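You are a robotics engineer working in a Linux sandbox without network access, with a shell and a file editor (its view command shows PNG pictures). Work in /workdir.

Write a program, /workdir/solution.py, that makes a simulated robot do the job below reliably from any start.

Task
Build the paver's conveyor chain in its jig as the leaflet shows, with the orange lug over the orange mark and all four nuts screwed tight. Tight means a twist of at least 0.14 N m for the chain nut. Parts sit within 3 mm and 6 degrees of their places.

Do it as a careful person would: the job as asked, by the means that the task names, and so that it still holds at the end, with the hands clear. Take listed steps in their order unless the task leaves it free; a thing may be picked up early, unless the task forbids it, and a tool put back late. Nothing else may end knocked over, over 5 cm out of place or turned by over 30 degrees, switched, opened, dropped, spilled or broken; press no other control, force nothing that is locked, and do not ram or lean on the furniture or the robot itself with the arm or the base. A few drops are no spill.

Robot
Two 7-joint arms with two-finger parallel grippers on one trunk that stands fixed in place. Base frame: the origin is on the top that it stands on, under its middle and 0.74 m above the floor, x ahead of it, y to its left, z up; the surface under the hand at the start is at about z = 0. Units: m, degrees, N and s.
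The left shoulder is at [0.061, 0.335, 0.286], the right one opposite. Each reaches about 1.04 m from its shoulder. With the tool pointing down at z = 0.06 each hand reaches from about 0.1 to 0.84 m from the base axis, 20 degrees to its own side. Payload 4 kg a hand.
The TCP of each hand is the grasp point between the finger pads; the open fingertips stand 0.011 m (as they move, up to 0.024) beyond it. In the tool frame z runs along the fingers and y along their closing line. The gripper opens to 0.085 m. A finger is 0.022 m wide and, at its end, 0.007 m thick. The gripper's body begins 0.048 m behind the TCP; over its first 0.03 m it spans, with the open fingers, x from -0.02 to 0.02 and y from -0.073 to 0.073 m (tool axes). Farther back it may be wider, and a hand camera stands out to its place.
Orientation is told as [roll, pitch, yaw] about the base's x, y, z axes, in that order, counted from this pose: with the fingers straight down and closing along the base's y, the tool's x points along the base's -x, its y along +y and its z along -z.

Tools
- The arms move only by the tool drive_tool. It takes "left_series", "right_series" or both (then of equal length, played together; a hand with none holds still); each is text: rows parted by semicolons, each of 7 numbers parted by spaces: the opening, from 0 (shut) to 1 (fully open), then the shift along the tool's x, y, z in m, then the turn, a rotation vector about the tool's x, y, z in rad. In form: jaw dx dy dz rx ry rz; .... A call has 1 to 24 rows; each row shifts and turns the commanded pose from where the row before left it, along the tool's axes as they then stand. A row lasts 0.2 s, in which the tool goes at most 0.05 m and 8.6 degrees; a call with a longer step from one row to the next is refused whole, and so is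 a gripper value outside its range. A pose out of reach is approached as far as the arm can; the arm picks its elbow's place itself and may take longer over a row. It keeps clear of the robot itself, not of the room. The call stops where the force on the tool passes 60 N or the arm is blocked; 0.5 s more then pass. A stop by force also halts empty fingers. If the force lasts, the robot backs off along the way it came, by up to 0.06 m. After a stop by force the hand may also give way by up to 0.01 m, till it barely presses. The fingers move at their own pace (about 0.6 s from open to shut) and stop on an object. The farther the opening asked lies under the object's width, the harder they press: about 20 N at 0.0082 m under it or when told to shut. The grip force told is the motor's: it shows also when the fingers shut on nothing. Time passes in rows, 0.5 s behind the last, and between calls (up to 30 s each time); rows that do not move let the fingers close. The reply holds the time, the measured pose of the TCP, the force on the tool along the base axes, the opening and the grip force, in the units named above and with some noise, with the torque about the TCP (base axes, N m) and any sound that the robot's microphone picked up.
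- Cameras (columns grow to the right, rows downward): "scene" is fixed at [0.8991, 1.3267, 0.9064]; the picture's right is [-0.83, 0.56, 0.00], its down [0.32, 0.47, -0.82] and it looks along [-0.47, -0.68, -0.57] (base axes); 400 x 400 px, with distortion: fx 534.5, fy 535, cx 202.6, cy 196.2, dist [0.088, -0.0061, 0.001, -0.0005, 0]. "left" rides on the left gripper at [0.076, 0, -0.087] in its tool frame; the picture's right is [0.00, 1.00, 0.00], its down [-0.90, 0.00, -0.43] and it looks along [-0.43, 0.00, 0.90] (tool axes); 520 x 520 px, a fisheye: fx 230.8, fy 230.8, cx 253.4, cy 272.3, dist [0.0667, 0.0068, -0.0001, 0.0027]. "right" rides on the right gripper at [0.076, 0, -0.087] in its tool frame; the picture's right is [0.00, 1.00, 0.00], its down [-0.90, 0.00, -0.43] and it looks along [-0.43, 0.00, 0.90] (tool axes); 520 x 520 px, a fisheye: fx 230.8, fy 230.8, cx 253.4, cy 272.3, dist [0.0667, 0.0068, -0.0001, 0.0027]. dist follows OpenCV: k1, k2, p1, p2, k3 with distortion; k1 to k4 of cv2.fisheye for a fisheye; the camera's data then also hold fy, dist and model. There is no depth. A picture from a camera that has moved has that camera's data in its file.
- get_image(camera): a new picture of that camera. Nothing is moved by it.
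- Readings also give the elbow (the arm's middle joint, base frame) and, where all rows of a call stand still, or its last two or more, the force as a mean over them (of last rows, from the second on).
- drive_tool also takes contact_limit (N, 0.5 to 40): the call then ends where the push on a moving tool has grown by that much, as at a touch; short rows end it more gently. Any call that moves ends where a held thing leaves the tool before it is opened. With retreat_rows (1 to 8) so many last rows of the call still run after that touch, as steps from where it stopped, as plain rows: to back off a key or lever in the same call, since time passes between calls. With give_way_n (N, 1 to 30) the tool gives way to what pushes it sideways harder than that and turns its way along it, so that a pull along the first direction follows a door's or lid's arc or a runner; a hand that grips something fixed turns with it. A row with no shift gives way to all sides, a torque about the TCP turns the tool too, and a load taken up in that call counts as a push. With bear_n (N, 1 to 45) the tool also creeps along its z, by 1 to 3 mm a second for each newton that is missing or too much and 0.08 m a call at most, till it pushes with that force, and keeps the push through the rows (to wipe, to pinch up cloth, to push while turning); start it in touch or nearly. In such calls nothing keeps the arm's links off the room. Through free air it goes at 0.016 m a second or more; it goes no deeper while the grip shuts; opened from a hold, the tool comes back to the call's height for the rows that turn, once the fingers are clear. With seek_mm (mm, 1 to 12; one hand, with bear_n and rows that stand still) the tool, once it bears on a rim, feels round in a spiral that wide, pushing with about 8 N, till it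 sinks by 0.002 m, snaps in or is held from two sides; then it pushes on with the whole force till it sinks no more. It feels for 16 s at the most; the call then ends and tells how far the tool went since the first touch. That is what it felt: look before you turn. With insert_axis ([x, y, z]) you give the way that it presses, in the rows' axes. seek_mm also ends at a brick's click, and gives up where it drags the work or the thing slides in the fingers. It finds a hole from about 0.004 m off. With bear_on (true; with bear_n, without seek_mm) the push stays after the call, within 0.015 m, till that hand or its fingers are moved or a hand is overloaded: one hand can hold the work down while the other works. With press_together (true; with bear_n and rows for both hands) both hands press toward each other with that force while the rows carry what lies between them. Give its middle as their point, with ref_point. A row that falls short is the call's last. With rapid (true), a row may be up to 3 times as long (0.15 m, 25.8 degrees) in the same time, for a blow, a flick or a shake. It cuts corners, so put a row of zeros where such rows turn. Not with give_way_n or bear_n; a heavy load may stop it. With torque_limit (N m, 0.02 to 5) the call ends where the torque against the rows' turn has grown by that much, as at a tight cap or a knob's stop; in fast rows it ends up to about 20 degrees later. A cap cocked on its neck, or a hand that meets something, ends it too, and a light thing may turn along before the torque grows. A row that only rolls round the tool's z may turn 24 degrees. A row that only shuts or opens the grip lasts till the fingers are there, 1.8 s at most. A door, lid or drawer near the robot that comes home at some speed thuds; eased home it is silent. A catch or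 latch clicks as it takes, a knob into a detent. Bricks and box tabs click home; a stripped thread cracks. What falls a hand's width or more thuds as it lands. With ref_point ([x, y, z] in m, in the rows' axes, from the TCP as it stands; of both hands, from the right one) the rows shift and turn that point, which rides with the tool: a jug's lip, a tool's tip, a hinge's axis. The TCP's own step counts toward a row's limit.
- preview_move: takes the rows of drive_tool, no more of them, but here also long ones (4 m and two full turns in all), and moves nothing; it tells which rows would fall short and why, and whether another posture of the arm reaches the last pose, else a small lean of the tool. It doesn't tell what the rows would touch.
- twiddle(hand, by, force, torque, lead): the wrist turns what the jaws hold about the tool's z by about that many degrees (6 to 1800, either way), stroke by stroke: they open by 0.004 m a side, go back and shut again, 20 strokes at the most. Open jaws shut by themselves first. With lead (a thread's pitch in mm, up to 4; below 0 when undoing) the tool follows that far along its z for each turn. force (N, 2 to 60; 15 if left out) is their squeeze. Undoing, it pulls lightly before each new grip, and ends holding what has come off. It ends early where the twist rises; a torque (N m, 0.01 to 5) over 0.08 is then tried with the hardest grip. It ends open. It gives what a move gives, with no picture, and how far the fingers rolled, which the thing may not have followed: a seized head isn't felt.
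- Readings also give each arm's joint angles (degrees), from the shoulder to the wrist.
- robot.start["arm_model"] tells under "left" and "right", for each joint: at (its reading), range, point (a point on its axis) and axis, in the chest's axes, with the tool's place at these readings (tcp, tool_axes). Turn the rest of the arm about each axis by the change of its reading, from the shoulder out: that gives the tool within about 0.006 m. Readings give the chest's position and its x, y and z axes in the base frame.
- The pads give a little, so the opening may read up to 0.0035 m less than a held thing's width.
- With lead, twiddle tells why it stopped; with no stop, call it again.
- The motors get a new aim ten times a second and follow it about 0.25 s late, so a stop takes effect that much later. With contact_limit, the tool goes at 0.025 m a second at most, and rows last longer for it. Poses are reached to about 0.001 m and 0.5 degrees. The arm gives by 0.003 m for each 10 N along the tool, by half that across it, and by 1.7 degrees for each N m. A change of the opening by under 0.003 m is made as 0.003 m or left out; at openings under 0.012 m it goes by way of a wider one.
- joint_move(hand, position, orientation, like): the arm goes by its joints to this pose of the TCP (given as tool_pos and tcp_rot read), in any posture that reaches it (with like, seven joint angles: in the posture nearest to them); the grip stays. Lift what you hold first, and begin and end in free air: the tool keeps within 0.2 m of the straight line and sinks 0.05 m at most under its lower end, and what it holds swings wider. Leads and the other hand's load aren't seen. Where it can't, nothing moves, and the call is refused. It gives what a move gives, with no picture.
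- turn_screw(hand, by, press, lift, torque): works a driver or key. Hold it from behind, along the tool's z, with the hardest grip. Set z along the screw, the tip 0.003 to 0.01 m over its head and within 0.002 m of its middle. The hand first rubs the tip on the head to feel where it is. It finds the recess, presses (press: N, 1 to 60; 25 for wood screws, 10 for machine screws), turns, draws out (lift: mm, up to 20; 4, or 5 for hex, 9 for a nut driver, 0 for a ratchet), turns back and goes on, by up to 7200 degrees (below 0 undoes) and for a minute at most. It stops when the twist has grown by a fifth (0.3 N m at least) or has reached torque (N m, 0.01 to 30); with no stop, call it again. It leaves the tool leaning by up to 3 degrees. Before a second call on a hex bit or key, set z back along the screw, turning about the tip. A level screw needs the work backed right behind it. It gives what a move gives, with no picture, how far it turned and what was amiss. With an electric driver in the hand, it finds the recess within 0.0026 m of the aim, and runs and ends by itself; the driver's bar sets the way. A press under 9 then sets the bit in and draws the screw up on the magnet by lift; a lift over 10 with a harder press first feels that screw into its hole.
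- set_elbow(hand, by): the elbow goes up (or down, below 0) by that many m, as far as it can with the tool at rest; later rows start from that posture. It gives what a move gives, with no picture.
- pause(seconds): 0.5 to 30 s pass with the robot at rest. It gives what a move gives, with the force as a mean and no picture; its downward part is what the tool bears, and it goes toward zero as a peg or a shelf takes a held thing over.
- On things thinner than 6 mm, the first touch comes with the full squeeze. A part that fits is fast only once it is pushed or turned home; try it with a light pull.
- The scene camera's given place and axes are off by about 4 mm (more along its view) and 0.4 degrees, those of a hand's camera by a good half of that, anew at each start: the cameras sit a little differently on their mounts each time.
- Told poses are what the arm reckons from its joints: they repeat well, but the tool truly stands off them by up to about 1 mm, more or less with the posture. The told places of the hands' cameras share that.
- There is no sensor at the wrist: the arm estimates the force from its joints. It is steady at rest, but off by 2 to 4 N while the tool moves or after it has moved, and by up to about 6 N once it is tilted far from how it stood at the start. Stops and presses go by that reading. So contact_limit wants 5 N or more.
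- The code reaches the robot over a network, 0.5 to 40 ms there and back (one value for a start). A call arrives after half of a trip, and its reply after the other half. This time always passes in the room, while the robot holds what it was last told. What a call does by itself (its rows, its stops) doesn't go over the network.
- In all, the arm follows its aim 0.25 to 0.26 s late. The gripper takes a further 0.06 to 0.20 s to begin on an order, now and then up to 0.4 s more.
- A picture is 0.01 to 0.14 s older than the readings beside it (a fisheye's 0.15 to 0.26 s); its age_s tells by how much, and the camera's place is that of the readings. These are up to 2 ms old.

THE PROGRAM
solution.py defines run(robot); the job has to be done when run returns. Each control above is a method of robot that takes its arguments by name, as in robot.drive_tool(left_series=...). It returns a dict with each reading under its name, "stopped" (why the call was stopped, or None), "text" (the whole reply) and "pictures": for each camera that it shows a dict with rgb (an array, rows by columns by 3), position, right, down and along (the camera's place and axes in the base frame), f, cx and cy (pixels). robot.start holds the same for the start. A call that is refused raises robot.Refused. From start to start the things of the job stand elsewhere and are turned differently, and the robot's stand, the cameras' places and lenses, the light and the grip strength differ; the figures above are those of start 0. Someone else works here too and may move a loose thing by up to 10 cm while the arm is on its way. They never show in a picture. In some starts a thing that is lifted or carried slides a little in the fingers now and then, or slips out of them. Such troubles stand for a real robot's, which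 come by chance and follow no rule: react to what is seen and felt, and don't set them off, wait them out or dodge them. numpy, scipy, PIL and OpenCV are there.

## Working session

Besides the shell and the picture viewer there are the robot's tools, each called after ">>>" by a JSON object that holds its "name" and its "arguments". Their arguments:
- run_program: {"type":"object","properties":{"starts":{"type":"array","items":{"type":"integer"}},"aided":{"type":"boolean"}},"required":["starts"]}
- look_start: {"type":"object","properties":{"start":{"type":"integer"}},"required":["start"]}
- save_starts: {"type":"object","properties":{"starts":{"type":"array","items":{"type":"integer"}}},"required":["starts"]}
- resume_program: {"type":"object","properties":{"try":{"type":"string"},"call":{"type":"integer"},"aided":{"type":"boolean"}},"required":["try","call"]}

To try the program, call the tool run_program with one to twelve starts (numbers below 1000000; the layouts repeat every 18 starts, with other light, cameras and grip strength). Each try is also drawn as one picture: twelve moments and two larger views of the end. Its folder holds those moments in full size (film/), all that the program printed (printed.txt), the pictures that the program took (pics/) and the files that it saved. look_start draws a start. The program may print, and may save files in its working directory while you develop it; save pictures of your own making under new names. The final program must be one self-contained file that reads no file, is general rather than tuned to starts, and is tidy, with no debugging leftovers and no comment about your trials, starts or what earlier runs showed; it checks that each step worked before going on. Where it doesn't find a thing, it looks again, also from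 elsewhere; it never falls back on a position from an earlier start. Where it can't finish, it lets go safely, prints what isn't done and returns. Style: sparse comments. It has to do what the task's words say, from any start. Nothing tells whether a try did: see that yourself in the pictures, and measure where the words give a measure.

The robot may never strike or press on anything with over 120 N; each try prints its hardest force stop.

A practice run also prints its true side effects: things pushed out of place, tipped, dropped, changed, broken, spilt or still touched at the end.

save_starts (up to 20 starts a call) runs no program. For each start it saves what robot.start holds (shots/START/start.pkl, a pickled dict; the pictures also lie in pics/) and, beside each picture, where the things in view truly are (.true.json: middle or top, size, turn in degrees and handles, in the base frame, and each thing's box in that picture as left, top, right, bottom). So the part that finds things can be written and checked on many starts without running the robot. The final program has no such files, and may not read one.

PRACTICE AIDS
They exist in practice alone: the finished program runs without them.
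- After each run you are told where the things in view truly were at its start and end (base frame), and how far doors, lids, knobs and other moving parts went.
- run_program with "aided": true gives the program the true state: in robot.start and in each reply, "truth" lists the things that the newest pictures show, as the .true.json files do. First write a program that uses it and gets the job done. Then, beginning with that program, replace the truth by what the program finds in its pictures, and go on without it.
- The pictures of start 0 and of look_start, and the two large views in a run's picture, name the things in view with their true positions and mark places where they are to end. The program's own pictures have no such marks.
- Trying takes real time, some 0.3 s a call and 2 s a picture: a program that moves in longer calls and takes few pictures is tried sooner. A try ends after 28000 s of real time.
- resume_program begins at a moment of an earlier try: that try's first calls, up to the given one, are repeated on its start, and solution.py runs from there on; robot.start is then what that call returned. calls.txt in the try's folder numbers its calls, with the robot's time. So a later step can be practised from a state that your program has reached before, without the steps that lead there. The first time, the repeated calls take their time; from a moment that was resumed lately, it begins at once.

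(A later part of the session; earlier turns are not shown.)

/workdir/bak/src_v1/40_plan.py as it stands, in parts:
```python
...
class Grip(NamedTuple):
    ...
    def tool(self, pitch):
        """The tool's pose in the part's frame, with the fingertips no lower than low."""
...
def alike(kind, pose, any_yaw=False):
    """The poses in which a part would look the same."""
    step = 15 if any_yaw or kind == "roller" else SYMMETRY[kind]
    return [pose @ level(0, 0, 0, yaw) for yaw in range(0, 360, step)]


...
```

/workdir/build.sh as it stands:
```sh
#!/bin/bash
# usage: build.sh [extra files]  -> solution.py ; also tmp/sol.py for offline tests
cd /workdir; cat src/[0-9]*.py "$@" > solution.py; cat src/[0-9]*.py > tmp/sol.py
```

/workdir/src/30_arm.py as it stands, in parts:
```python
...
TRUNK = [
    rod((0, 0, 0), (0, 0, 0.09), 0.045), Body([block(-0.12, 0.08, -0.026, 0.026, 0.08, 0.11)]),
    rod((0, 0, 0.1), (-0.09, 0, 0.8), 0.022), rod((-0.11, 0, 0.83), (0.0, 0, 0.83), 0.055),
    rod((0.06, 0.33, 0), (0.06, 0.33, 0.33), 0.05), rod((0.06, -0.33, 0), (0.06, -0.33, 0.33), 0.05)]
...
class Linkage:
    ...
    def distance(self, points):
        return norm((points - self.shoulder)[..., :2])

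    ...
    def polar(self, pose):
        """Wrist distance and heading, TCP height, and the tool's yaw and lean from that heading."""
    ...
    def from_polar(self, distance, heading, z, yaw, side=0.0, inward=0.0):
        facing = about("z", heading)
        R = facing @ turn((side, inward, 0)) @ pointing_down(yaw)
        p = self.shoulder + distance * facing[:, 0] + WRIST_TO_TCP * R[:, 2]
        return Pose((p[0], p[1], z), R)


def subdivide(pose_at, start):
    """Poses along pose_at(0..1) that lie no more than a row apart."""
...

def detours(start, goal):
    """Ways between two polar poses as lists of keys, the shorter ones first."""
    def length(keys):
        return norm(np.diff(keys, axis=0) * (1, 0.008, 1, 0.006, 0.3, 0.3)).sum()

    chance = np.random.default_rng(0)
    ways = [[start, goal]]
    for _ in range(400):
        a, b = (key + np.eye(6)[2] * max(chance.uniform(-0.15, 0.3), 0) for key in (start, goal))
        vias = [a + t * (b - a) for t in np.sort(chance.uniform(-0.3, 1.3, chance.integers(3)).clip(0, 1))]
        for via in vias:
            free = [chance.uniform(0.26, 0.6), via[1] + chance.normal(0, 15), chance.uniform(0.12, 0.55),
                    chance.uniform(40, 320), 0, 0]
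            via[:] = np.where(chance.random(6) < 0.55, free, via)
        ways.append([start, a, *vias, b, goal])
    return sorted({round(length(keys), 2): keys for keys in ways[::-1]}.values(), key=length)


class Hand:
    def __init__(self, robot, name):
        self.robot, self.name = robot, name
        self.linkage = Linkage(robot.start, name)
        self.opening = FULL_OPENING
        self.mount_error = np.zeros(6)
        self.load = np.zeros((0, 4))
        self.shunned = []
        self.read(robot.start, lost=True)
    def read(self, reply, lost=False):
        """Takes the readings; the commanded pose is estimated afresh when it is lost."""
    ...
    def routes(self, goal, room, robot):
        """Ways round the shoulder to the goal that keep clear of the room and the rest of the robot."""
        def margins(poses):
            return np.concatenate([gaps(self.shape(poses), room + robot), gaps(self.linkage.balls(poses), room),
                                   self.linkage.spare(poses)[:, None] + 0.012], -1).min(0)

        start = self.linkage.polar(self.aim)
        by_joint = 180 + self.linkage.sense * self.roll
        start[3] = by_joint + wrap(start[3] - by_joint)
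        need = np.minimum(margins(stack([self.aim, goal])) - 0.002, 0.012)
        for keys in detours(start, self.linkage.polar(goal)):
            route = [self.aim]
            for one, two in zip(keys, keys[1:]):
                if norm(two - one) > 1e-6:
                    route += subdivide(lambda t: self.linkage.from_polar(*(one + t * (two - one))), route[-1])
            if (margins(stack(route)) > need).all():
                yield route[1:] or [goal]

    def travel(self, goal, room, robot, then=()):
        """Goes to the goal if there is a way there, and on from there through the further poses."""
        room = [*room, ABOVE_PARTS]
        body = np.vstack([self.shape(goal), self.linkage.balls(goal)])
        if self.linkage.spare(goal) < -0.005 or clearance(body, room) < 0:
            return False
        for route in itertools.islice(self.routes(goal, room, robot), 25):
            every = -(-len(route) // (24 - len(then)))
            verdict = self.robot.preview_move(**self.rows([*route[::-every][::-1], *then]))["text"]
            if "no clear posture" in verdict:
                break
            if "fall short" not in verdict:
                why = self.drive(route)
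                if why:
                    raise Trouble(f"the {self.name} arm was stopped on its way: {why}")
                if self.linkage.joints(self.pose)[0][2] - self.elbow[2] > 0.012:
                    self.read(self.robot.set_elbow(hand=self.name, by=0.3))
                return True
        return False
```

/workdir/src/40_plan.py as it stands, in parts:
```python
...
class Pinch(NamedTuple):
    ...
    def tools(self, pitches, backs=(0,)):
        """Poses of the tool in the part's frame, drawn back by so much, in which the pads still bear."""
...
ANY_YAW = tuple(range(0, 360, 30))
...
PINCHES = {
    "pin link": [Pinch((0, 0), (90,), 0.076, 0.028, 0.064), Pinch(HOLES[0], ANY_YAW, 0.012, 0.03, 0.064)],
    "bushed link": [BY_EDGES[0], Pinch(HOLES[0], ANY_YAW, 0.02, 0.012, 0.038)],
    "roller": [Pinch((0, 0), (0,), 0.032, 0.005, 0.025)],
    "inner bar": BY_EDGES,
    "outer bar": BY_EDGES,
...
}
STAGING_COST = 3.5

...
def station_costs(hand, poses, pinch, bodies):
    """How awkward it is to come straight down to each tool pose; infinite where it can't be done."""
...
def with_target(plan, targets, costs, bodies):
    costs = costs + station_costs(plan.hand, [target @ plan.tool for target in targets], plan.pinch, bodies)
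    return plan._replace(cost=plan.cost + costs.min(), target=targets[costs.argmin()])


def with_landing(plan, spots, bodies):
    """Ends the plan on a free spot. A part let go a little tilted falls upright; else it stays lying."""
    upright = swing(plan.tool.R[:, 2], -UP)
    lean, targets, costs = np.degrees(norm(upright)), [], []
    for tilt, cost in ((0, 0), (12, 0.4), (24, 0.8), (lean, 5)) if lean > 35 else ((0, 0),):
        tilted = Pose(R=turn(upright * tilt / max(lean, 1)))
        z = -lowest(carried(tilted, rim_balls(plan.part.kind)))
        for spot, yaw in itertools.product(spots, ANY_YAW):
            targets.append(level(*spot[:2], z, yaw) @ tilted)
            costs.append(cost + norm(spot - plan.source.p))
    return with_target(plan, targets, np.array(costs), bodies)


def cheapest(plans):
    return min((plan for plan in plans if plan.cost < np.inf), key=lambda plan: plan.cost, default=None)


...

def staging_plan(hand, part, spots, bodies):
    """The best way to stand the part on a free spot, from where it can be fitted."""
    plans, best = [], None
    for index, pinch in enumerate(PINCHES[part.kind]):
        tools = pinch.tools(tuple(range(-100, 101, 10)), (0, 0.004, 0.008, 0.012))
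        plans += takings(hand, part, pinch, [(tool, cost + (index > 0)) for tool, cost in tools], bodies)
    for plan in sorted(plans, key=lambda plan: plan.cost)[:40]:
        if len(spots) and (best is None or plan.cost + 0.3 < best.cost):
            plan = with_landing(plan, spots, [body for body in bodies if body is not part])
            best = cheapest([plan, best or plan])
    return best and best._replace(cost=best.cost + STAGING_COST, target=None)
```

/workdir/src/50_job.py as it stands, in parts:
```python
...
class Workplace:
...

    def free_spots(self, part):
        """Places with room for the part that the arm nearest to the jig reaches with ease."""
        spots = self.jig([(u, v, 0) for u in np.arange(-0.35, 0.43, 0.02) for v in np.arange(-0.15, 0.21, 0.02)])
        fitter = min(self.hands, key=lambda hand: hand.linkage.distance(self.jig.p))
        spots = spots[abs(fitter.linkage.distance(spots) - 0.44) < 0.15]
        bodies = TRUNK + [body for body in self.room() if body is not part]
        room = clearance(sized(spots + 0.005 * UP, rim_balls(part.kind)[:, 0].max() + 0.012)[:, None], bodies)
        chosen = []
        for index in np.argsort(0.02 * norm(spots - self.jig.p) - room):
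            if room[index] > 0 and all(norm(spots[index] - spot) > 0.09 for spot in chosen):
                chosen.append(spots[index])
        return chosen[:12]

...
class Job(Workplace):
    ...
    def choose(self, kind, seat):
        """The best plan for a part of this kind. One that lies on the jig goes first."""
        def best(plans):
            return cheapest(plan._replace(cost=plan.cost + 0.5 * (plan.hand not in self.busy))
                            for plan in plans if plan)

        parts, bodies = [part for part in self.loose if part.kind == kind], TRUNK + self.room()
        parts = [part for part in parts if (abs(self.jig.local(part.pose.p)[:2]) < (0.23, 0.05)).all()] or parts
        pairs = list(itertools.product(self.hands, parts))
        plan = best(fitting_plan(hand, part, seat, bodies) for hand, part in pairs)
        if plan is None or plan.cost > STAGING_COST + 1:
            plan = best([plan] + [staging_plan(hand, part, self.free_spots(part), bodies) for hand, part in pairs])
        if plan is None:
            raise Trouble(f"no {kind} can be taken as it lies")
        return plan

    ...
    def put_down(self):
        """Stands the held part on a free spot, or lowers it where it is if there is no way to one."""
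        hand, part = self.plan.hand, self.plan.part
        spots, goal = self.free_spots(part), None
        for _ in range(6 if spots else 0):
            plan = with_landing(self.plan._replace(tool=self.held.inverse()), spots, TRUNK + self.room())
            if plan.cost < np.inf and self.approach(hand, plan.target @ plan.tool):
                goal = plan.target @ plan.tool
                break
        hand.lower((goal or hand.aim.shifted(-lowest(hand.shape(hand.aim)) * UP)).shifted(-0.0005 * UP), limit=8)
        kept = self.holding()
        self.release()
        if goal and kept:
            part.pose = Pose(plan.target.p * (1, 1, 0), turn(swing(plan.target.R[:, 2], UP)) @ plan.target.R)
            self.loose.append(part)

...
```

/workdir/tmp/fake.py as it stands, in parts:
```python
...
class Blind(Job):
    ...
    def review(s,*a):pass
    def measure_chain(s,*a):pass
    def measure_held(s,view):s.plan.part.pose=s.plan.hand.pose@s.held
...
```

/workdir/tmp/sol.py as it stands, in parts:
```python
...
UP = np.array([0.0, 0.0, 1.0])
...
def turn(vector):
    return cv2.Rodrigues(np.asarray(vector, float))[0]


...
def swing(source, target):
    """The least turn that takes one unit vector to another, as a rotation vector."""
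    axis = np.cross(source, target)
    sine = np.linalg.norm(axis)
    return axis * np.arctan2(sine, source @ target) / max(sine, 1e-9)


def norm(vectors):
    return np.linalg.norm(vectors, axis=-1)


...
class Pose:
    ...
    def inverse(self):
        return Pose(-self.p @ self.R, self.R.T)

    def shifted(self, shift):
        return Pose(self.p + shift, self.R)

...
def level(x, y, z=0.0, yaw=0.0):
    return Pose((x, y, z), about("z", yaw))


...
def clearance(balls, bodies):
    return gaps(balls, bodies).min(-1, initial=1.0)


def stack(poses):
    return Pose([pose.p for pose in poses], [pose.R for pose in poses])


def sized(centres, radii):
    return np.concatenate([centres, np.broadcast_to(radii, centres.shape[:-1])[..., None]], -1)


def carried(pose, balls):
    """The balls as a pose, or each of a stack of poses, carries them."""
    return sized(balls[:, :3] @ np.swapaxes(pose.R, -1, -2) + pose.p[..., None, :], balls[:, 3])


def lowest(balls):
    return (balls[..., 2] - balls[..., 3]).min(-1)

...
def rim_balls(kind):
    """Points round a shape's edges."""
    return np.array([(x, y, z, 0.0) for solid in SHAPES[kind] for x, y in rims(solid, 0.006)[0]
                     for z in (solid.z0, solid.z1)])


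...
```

```bash
cd /workdir && python - <<'P'
s=open('src/30_arm.py').read()
old=s[s.index("def detours"):s.index("class Hand:")]
new='''def detours(start, goal):
    """Ways between two polar poses as lists of keys, the shorter ones first."""
    def length(keys):
        return norm(np.diff(keys, axis=0) * (1, 0.008, 1, 0.006, 0.3, 0.3)).sum()

    chance = np.random.default_rng(0)
    ways = [[start, goal]]
    for _ in range(1000):
        a, b = start.copy(), goal.copy()
        for key in (a, b):
            key[2] = max(key[2], chance.uniform(0, 0.4))
        vias = [a + t * (b - a) for t in np.sort(chance.uniform(-0.3, 1.3, chance.integers(3)).clip(0, 1))]
        for via in vias:
            free = [chance.triangular(0.26, 0.26, 0.62), via[1] + chance.normal(0, 15), chance.uniform(0.12, 0.5),
                    chance.uniform(40, 320), 0, 0]
            via[:] = np.where(chance.random(6) < 0.55, free, via)
        ways.append([start, a, *vias, b, goal])
    return sorted({round(length(keys), 3): keys for keys in ways[::-1]}.values(), key=length)


'''
s=s.replace(old,new)
old=s[s.index("        for keys in detours(start"):s.index("    def travel")]
new='''        for keys in detours(start, self.linkage.polar(goal)):
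            if (margins(stack([self.linkage.from_polar(*key) for key in keys])) <= need).any():
                continue
            route = [self.aim]
            for one, two in zip(keys, keys[1:]):
                if norm(two - one) > 1e-6:
                    route += subdivide(lambda t: self.linkage.from_polar(*(one + t * (two - one))), route[-1])
            if (margins(stack(route)) > need).all():
                yield route[1:] or [goal]

'''
s=s.replace(old,new)
open('src/30_arm.py','w').write(s)

s=open('src/40_plan.py').read()
old=s[s.index("def with_landing"):s.index("def cheapest")]
new='''def with_landing(plan, landings, bodies):
    """Ends the plan on a free spot. A part let go a little tilted falls upright; else it stays lying."""
    upright = swing(plan.tool.R[:, 2], -UP)
    lean, targets, costs = np.degrees(norm(upright)), [], []
    for tilt, cost in ((0, 0), (12, 0.4), (24, 0.8), (lean, 5)) if lean > 35 else ((0, 0),):
        tilted = Pose(R=turn(upright * tilt / max(lean, 1)))
        tilted = tilted.shifted(-lowest(carried(tilted, rim_balls(plan.part.kind))) * UP)
        targets += [pose @ tilted for pose, _ in landings]
        costs += [cost + later + norm(pose.p - plan.source.p) for pose, later in landings]
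    return with_target(plan, targets, np.array(costs), bodies)


'''
s=s.replace(old,new)
s=s.replace("def staging_plan(hand, part, spots, bodies):","def staging_plan(hand, part, landings, bodies):")
s=s.replace("if len(spots) and (best","if landings and (best").replace("with_landing(plan, spots, [body","with_landing(plan, landings, [body")
s=s.replace("STAGING_COST = 3.5","STAGING_COST = 3")
open('src/40_plan.py','w').write(s)

s=open('src/50_job.py').read()
old=s[s.index("    def free_spots"):s.index("    def measure_chain")]
new='''    def landings(self, part):
        """Free places for the part, each with the cost of taking it from there with the arm nearest the jig."""
        fitter = min(self.hands, key=lambda hand: hand.linkage.distance(self.jig.p))
        spots = self.jig([(u, v, 0) for u in np.arange(-0.35, 0.43, 0.02) for v in np.arange(-0.15, 0.21, 0.02)])
        spots = spots[abs(fitter.linkage.distance(spots) - 0.44) < 0.16]
        bodies = TRUNK + [body for body in self.room() if body is not part]
        room = clearance(sized(spots + 0.005 * UP, rim_balls(part.kind)[:, 0].max() + 0.012)[:, None], bodies)
        chosen = []
        for index in np.argsort(0.02 * norm(spots - self.jig.p) - room):
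            if room[index] > 0 and all(norm(spots[index] - spot) > 0.06 for spot in chosen):
                chosen.append(spots[index])
        poses = [level(*spot[:2], 0, yaw) for spot in chosen[:24] for yaw in ANY_YAW]
        if not poses:
            return []
        pinch = PINCHES[part.kind][0]
        grasps = [variant @ tool for pose in poses for variant in alike(part.kind, pose) for tool, _ in pinch.tools((0,))]
        costs = station_costs(fitter, grasps, pinch, bodies).reshape(len(poses), -1).min(1)
        return [(pose, cost) for pose, cost in zip(poses, costs) if cost < 2]

'''
s=s.replace(old,new)
s=s.replace("staging_plan(hand, part, self.free_spots(part), bodies)","staging_plan(hand, part, self.landings(part), bodies)")
s=s.replace("spots, goal = self.free_spots(part), None\n        for _ in range(6 if spots else 0):","landings, goal = self.landings(part), None\n        for _ in range(6 if landings else 0):")
s=s.replace("self.held.inverse()), spots, TRUNK","self.held.inverse()), landings, TRUNK")
open('src/50_job.py','w').write(s)
P
./build.sh; cd tmp && OMP_NUM_THREADS=1 OPENBLAS_NUM_THREADS=1 timeout 550 python fake.py
```

```text
1 [3, 7] real 7 sim 334 pL0.6 pL0.6 bL0.8 bL0.8 bL0.9 rL0.4 rL0.4 rL0.5 rL0.5 rL0.5 rL0.6 iL1.2 iL1.5 iR1.4 oR0.9 lRs5.1 lL1.0 nL0.9 nL0.9 nL0.9 nL1.2
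13 [3, 7] real 15 sim 337 pL0.6 pL0.6 bL0.8 bL0.8 bL1.3 rL0.4 rL0.4 rL0.5 rL0.5 rL0.6 rL0.7 iL1.2 iL1.6 iR1.4 oR1.0 lRs5.1 lL0.9 nL0.9 nL0.9 nL0.9 nL1.2
4 [3, 7] real 7 sim 337 pL0.6 pL0.6 bL0.8 bL0.8 bL1.3 rL0.4 rL0.4 rL0.4 rL0.5 rL0.5 rL0.6 iL1.2 iL1.5 iR1.4 oR0.9 lRs5.0 lL0.9 nL0.9 nL0.9 nL0.9 nL0.9
0 [3, 7] real 13 sim 361 pL0.6 pL0.5 bL0.8 bL0.8 bL0.9 rL0.4 rL0.4 rL0.5 rL0.5 rL0.7 rR1.1 iL1.7 iL1.5 iR1.4 oR0.9 lRs5.1 lL1.0 nL0.9 nL0.9 nLs4.4 nL0.9 nLs5.0 nL0.9
10 [3, 7] real 7 sim 344 pL0.6 pL0.6 bL0.8 bL0.8 bL1.0 rL0.4 rL0.4 rL0.5 rL0.5 rL0.5 rR1.4 iL1.9 iL1.5 iR1.4 oR0.9 lRs5.0 lL0.9 nL0.9 nL0.9 nL0.9 nL0.9
11 [3, 7] real 7 sim 333 pL0.6 pL0.9 bL0.8 bL0.9 bL1.3 rL0.4 rL0.4 rL0.5 rL0.5 rL0.5 rL0.5 iL1.2 iL1.5 iR1.4 oR0.9 lRs5.0 lL0.9 nL0.9 nL0.9 nL0.9 nL0.9
12 [3, 7] real 17 sim 349 pL0.6 pL0.6 bL0.8 bL0.8 bL1.3 rL0.4 rL0.4 rL0.4 rL0.5 rL0.5 rLs5.1 rL0.5 iL1.2 iL1.6 iR1.9 oR0.9 lRs5.1 lL0.9 nL0.9 nL0.9 nL0.9 nLs3.7 nL0.9
16 [3, 7] real 7 sim 334 pL0.6 pL0.7 bL0.8 bL0.8 bL1.1 rL0.4 rL0.4 rL0.4 rL0.5 rL0.5 rL0.8 iL1.2 iL1.4 iL1.4 oL1.3 lRs5.6 lL0.9 nL0.9 nL0.9 nL0.9 nL0.9
17 [3, 7] real 7 sim 349 pL0.6 pL0.6 bL0.8 bL1.3 bL1.6 rL0.4 rL0.4 rL0.5 rL0.5 rR1.2 rR1.7 iL1.7 iL1.5 iR1.4 oR1.0 lRs5.1 lL1.0 nL0.9 nL0.9 nL0.9 nL0.9
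3 [3, 7] real 7 sim 332 pL0.6 pL0.6 bL0.8 bL0.9 bL1.4 rL0.4 rL0.4 rL0.4 rL0.5 rL0.7 rL1.3 iL1.3 iL1.3 iR1.6 oR1.1 lRs5.0 lL0.9 nL0.9 nL0.9 nL1.0 nL1.1
5 [3, 7] real 8 sim 344 pL0.6 pL0.8 bL0.8 bL0.8 bL0.8 rL0.4 rL0.4 rL0.5 rL0.5 rL0.7 rR1.6 iL1.8 iL1.6 iR1.4 oR1.0 lRs5.1 lL1.0 nL0.9 nL0.9 nL0.9 nL0.9
6 [3, 7] real 14 sim 353 pL0.6 pL0.6 bL0.8 bL0.8 bL1.2 rL0.4 rL0.4 rL0.5 rL0.5 rL0.5 rL0.7 iL1.2 iL1.3 iR1.4 oR0.9 lRs5.0 lL0.9 nL0.9 nL0.9 nL1.5 nLs4.9 nL0.9
7 [3, 7] real 8 sim 345 pL0.6 pL0.6 bL0.8 bL0.8 bR1.8 rL0.9 rL0.4 rL0.4 rL0.5 rL0.7 rL0.7 iL1.2 iL1.5 iR1.4 oR0.9 lRs5.0 lL0.9 nL0.9 nL0.9 nL0.9 nL1.0
8 [3, 7] real 7 sim 347 pL0.6 pL0.6 bL0.9 bL0.9 bL1.1 rL0.4 rL0.4 rL0.4 rL0.5 rR1.5 rR1.6 iL1.7 iL2.0 iR1.9 oR0.9 lRs5.0 lL0.9 nL0.9 nL0.9 nL0.9 nL0.9
9 [3, 7] real 9 sim 352 pL0.6 pL0.6 bL0.8 bL0.9 bL1.1 rL0.4 rL0.4 rL0.5 rL0.5 rL0.5 rL0.9 iL1.5 iL1.6 iR1.4 oR0.9 lRs5.0 lL0.9 nL0.9 nL0.9 nL0.9 nLs6.1 nL0.9
18 [3, 7] real 13 sim 360 pL0.6 pL0.5 bL0.8 bL0.8 bL0.9 rL0.4 rL0.4 rL0.5 rL0.5 rL0.7 rR1.0 iL1.7 iL1.5 iR1.4 oR0.9 lRs5.1 lL0.9 nL0.9 nL0.9 nLs4.3 nL0.9 nLs4.9 nL0.9
20 [3, 7] real 9 sim 344 pL0.7 pL0.6 bL0.9 bL0.8 bL1.3 rL0.4 rL0.4 rL0.5 rL0.5 rL0.8 rL0.9 iL1.2 iL1.6 iR1.6 oR0.9 lRs5.1 lL0.9 nL0.9 nL0.9 nL0.9 nLs5.3 nL0.9
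21 [3, 7] real 7 sim 332 pL0.6 pL0.6 bL0.8 bL0.9 bL1.4 rL0.4 rL0.4 rL0.4 rL0.5 rL0.7 rL1.2 iL1.3 iL1.3 iR1.6 oR1.0 lRs5.1 lL0.9 nL0.9 nL0.9 nL0.9 nL1.2
24 [3, 7] real 19 sim 358 pL0.6 pL0.6 bL0.8 bL0.8 bL1.2 rL0.4 rL0.4 rL0.4 rL0.5 rL0.5 rL0.7 iL1.2 iL1.3 iR1.4 oR1.0 lRs5.0 lL0.9 nL0.9 nL0.9 nL1.5 nLs4.9 nL0.9
25 [3, 7] real 7 sim 336 pL0.6 pL0.6 bL0.8 bL0.8 bL1.7 rL0.4 rL0.4 rL0.5 rL0.5 rL0.7 rL0.7 iL1.2 iL1.5 iR1.4 oR1.0 lRs5.1 lL1.0 nL0.9 nL0.9 nL0.9 nL0.9
26 [3, 7] real 8 sim 345 pL0.6 pL0.6 bL0.9 bL0.9 bL1.1 rL0.4 rL0.4 rL0.5 rL0.6 rR1.5 rR1.6 iL1.7 iL2.0 iR1.9 oR0.9 lRs5.0 lL0.9 nL0.9 nL0.9 nL0.9 nL0.9
27 [3, 7] real 9 sim 354 pL0.6 pL0.6 bL0.8 bL0.9 bL1.1 rL0.4 rL0.4 rL0.4 rL0.5 rL0.5 rL0.9 iL1.6 iL1.7 iR1.4 oR0.9 lRs5.1 lL0.9 nL0.9 nL0.9 nL0.9 nLs6.1 nL0.9
28 [3, 7] real 7 sim 345 pL0.6 pL0.6 bL0.8 bL0.8 bL1.0 rL0.4 rL0.4 rL0.5 rL0.5 rL0.5 rR1.4 iL1.9 iL1.5 iR1.4 oR0.9 lRs5.0 lL0.9 nL0.9 nL0.9 nL0.9 nL0.9
29 [3, 7] real 7 sim 336 pL0.6 pL0.9 bL0.8 bL0.9 bL1.3 rL0.4 rL0.4 rL0.5 rL0.5 rL0.5 rL0.5 iL1.2 iL1.6 iR1.4 oR1.0 lRs5.0 lL0.9 nL0.9 nL0.9 nL0.9 nL0.9
32 [3, 7] real 8 sim 348 pL0.6 pL0.7 bL0.8 bL0.8 bR2.4 rL0.9 rL0.4 rL0.4 rL0.5 rL0.5 rL0.8 iL1.2 iL1.6 iR1.4 oR1.0 lRs5.1 lL1.0 nL0.9 nL0.9 nL0.9 nL0.9
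```

```bash
cd /workdir && ls && cat build.sh resume.sh && wc -l src/*.py && cat dev/dbg.py && cat tmp/util.py
```

```text
bak
build.sh
dev
pics
resume.sh
runs
shots
solution.py
src
start0
tmp
#!/bin/bash
# usage: build.sh [extra files]  -> solution.py ; also tmp/sol.py for offline tests
cd /workdir; cat src/[0-9]*.py "$@" > solution.py; cat src/[0-9]*.py > tmp/sol.py
#!/bin/bash
# usage: resume.sh run step [until] [extra]
cd /workdir; python - "$@" <<'P'
import sys,pickle
S=pickle.load(open(f'runs/{sys.argv[1]}/states.pkl','rb'))[int(sys.argv[2])];S['until']=int(sys.argv[3]) if len(sys.argv)>3 else 99
open('tmp/resume.py','w').write(f'_RESUME={pickle.dumps(S)!r}\n');print('call',S['call'])
P
./build.sh dev/dbg.py tmp/resume.py $4
  181 src/10_geom.py
   43 src/15_parts.py
  261 src/20_vision.py
  239 src/25_find.py
  149 src/27_stray.py
  243 src/30_arm.py
  135 src/40_plan.py
  489 src/50_job.py
 1740 total

# ---- dev only
import pickle as _pk, time as _tm
np.set_printoptions(precision=2,suppress=True,linewidth=200)
_LOG=open('dbg.txt','w');_N=[0];_JOB=[None]
def dbg(*a):
    j=_JOB[0];t=max(h.reply['time_s'] for h in j.hands) if j else 0
    print(f'{t:6.1f}',*a,file=_LOG,flush=True)
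def _rel(a,b):
    d=a.inverse()@b;return f'{d.p*1e3} {np.degrees(turn_vector(d.R))}'
def _wrap(cls,name,after=None,before=None):
    f=getattr(cls,name)
    def g(self,*a,**k):
        if before:before(self,*a,**k)
        try: r=f(self,*a,**k)
        except Trouble as e: dbg('  TROUBLE in',name,':',e);raise
        if after:after(self,r,*a,**k)
        return r
    setattr(cls,name,g)
def _init(self,r,robot):_JOB[0]=self
_wrap(Job,'__init__',_init)
_View0=View.__init__
def _vi(self,picture,tool=None,opening=None,mount_error=np.zeros(6)):
    _View0(self,picture,tool,opening,mount_error);self.args=(picture,tool and (tool.p,tool.R),opening,np.array(mount_error))
View.__init__=_vi
_P=lambda p:(p.p,p.R)
def _look(self,v,hand):
    _N[0]+=1;v.n=_N[0];pic=dict(v.args[0]);pic['rgb']=cv2.imencode('.png',np.asarray(pic['rgb']))[1]
    _pk.dump(dict(pic=pic,tool=v.args[1],opening=v.args[2],mount=v.args[3],hand=hand.name,q=hand.q,call=_CALLS[0],jig=self.jig and _P(self.jig),
        loose=[(p.kind,*_P(p.pose)) for p in self.loose],mounted=[(p.kind,*_P(p.pose)) for p in self.mounted],fits=[]),open(f'v{v.n:03d}.pkl','wb'))
    dbg('  look',v.n,hand.name,hand.pose.p*1e3,'w',round(hand.width*1e3,1))
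_wrap(Job,'look',_look)
_fit0=fit;_FITS=[]
def fit(views,body,freedom,*a,**k):
    pose,s=_fit0(views,body,freedom,*a,**k);kind=getattr(body,'kind','jig')
    _FITS.append((getattr(views[0],'n',0),kind,_P(body.pose),_P(pose),s));_pk.dump(_FITS,open('fits.pkl','wb'))
    dbg('     fit',kind,body.pose.p*1e3,_rel(body.pose,pose),f'{s:.2f}');return pose,s
_cal0=calibrate
def calibrate(v,b):
    r=_cal0(v,b);dbg('calib',len(v),r[0]*1e3,r[1].p*1e3,round(r[1].yaw,2),round(r[2],2));return r
def _drive(self,r,poses,**o):
    if o or r or len(poses)<4:
        dbg('    drive',len(poses),'z %.1f'%(poses[-1].p[2]*1e3),'miss',(self.pose.p-poses[-1].p)*1e3,np.degrees(turn_vector(self.pose.R@poses[-1].R.T)),'F',self.force,'w %.1f'%(self.width*1e3),r or '')
_wrap(Hand,'drive',_drive)
_wrap(Hand,'jaws',lambda s,r,o:dbg('    jaws',round(o,3),'w %.1f'%(s.width*1e3),s.reply[s.name+'_grip_force'],'F',s.force))
_wrap(Hand,'travel',lambda s,r,g,*a:r or dbg('    NO WAY',s.name,g.p))
_wrap(Job,'choose',lambda s,r,*a:dbg(' plan',r.hand.name,r.part.pose.p*1e3,'cost %.1f'%r.cost,'pitch',r.pitch,'yaw %.0f'%r.target.yaw,('STAGING',r.target.p,r.grip) if r.staging else ''))
_wrap(Job,'search',lambda s,r,*a:dbg(' search -> missing',{k:v for k,v in s.missing().items() if v}))
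_CALLS=[0];_STATES={}
def _dump(s,*a):
    i=RECIPE.index(a);dbg('STEP',i,*a,'call',_CALLS[0])
    B=lambda b:([(x.corners,x.radius,x.z0,x.z1,x.bores,x.chamfer) for x in b.solids],_P(b.pose))
    _STATES[i]=dict(call=_CALLS[0],step=i,jig=_P(s.jig),fixed=[B(b) for b in s.fixed[len(TRUNK):]],loose=[(p.kind,*_P(p.pose)) for p in s.loose],
        mounted=[(p.kind,*_P(p.pose)) for p in s.mounted],busy=[h.name for h in s.busy],
        hands={h.name:(h.mount_error,_P(h.aim),h.opening) for h in s.hands},start={k:v for k,v in s.robot.start.items() if k in('arm_model','chest position','chest axes')})
    _pk.dump(_STATES,open('states.pkl','wb'))
_wrap(Job,'step',before=_dump)
_wrap(Job,'hunt',before=lambda s,p:dbg(' hunt',p))
_RESUME=_TEST=None
_wrap(Job,'mount',lambda s,r,*a:dbg(' VERDICT',a[0],_rel(Pose(),s.verdict[0]),'%.2f'%s.verdict[1]))
_wrap(Job,'fetch')
_run0=run
def run(robot):
    class R:
        start=dict(robot.start);Refused=robot.Refused
        def __getattr__(s,n):
            f=getattr(robot,n)
            def g(**k):
                _CALLS[0]+=1;r=f(**k)
                if n!='twiddle' and isinstance(r,dict) and 'sound' in r.get('text',''):dbg('    SOUND',[l for l in r['text'].split('\n') if 'sound' in l])
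                if n=='twiddle':
                    h=k['hand'];dbg('   ',n,k,r[h+'_tool_pos'],r[h+'_tcp_rot'],r[h+'_grip_width'],r['stopped'],'|',[l for l in r['text'].split('\n') if not l.startswith(('left_','right_','chest','time_s'))])
                return r
            return g
    if _RESUME:
        S=_pk.loads(_RESUME);R.start.update(S['start']);_CALLS[0]=S['call']
        def learn(s):
            s.jig=Pose(*S['jig']);s.fixed=TRUNK+[Body([Solid(*x) for x in b],Pose(*p)) for b,p in S['fixed']]
            s.loose=[Part(k,Pose(p,R_)) for k,p,R_ in S['loose']];s.mounted=[Part(k,Pose(p,R_)) for k,p,R_ in S['mounted']]
            s.busy=[h for h in s.hands if h.name in S['busy']];s.last_seen=s.jig.p;s.rack=s.fixed[-1]
            for h in s.hands:h.mount_error,a,h.opening=S['hands'][h.name];h.aim=Pose(*a);h.agreed=8
        Job.learn_bench=learn;_step=Job.step
        if _TEST:
            j=Job(R());learn(j)
            for h in j.hands:h.read(robot.start,lost=True);h.opening=0 if robot.start[h.name+'_grip_force']>10 else min(h.width,.085)
            return _TEST(j)
        Job.step=lambda s,*a:_step(s,*a) if S['step']<=RECIPE.index(a)<S['until'] else None
    t=_tm.time();_run0(R());dbg('END real',round(_tm.time()-t))
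import sys,pickle,time;sys.path.insert(0,'/workdir/tmp')
from sol import *
np.set_printoptions(precision=2,suppress=True,linewidth=160)
def views_of(run,mount=None):
    log=pickle.load(open(f'/workdir/runs/{run}/log.pkl','rb'))
    out=[]
    for l in log:
        v=View(l[4],Pose(l[1],l[2]),l[3],mount[l[0]] if mount else np.zeros(6));v.hand=l[0];v.raw=l[4]['rgb'];out.append(v)
    return out
def draw(view,bodies,k=2,centre=None,hw=None,others=None,mask=False,spacing=.002):
    im=view.raw[...,::-1].copy()
    if mask:
        for m,c in((view.fingers,(0,0,255)),(view.frame,(255,0,0))):
            cv2.drawContours(im,cv2.findContours(m,cv2.RETR_LIST,cv2.CHAIN_APPROX_NONE)[0],-1,c,1)
    if centre is None: c=np.array([260,260.]);hw=260
    else: c=view.project(np.array(centre))
    n=int(2*hw*k)
    im=cv2.warpAffine(im,np.array([[k,0,n/2-c[0]*k],[0,k,n/2-c[1]*k]]),(n,n),flags=cv2.INTER_CUBIC)
    for b in bodies:
        pts,_=visible_edges(view,b,[o for o in (others if others is not None else bodies) if o is not b],spacing)
        if len(pts)==0:continue
        for p in (view.project(b.pose(pts))-c)*k+n/2: cv2.circle(im,(int(p[0]*8),int(p[1]*8)),6,(0,255,0),-1,cv2.LINE_AA,3)
    return im
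def sheet(ims,cols,path='/workdir/tmp/a.png'):
    ims=list(ims)
    while len(ims)%cols: ims.append(np.zeros_like(ims[0]))
    cv2.imwrite(path,np.vstack([np.hstack(ims[r:r+cols]) for r in range(0,len(ims),cols)]))
def load(run,n):
    d=pickle.load(open(f'/workdir/runs/{run}/v{n:03d}.pkl','rb'));pic=dict(d['pic']);pic['rgb']=cv2.imdecode(pic['rgb'],1)
    v=View(pic,Pose(*d['tool']),d['opening'],d['mount']);v.raw=pic['rgb'];v.d=d;v.n=n;v.hand=d['hand']
    v.jig=d['jig'] and Pose(*d['jig']);v.loose=[Part(k,Pose(p,R)) for k,p,R in d['loose']];v.mounted=[Part(k,Pose(p,R)) for k,p,R in d['mounted']]
    return v
def fits(run,n):
    return [(k,Pose(*a),Pose(*b),s) for m,k,a,b,s in pickle.load(open(f'/workdir/runs/{run}/fits.pkl','rb')) if m==n]
```

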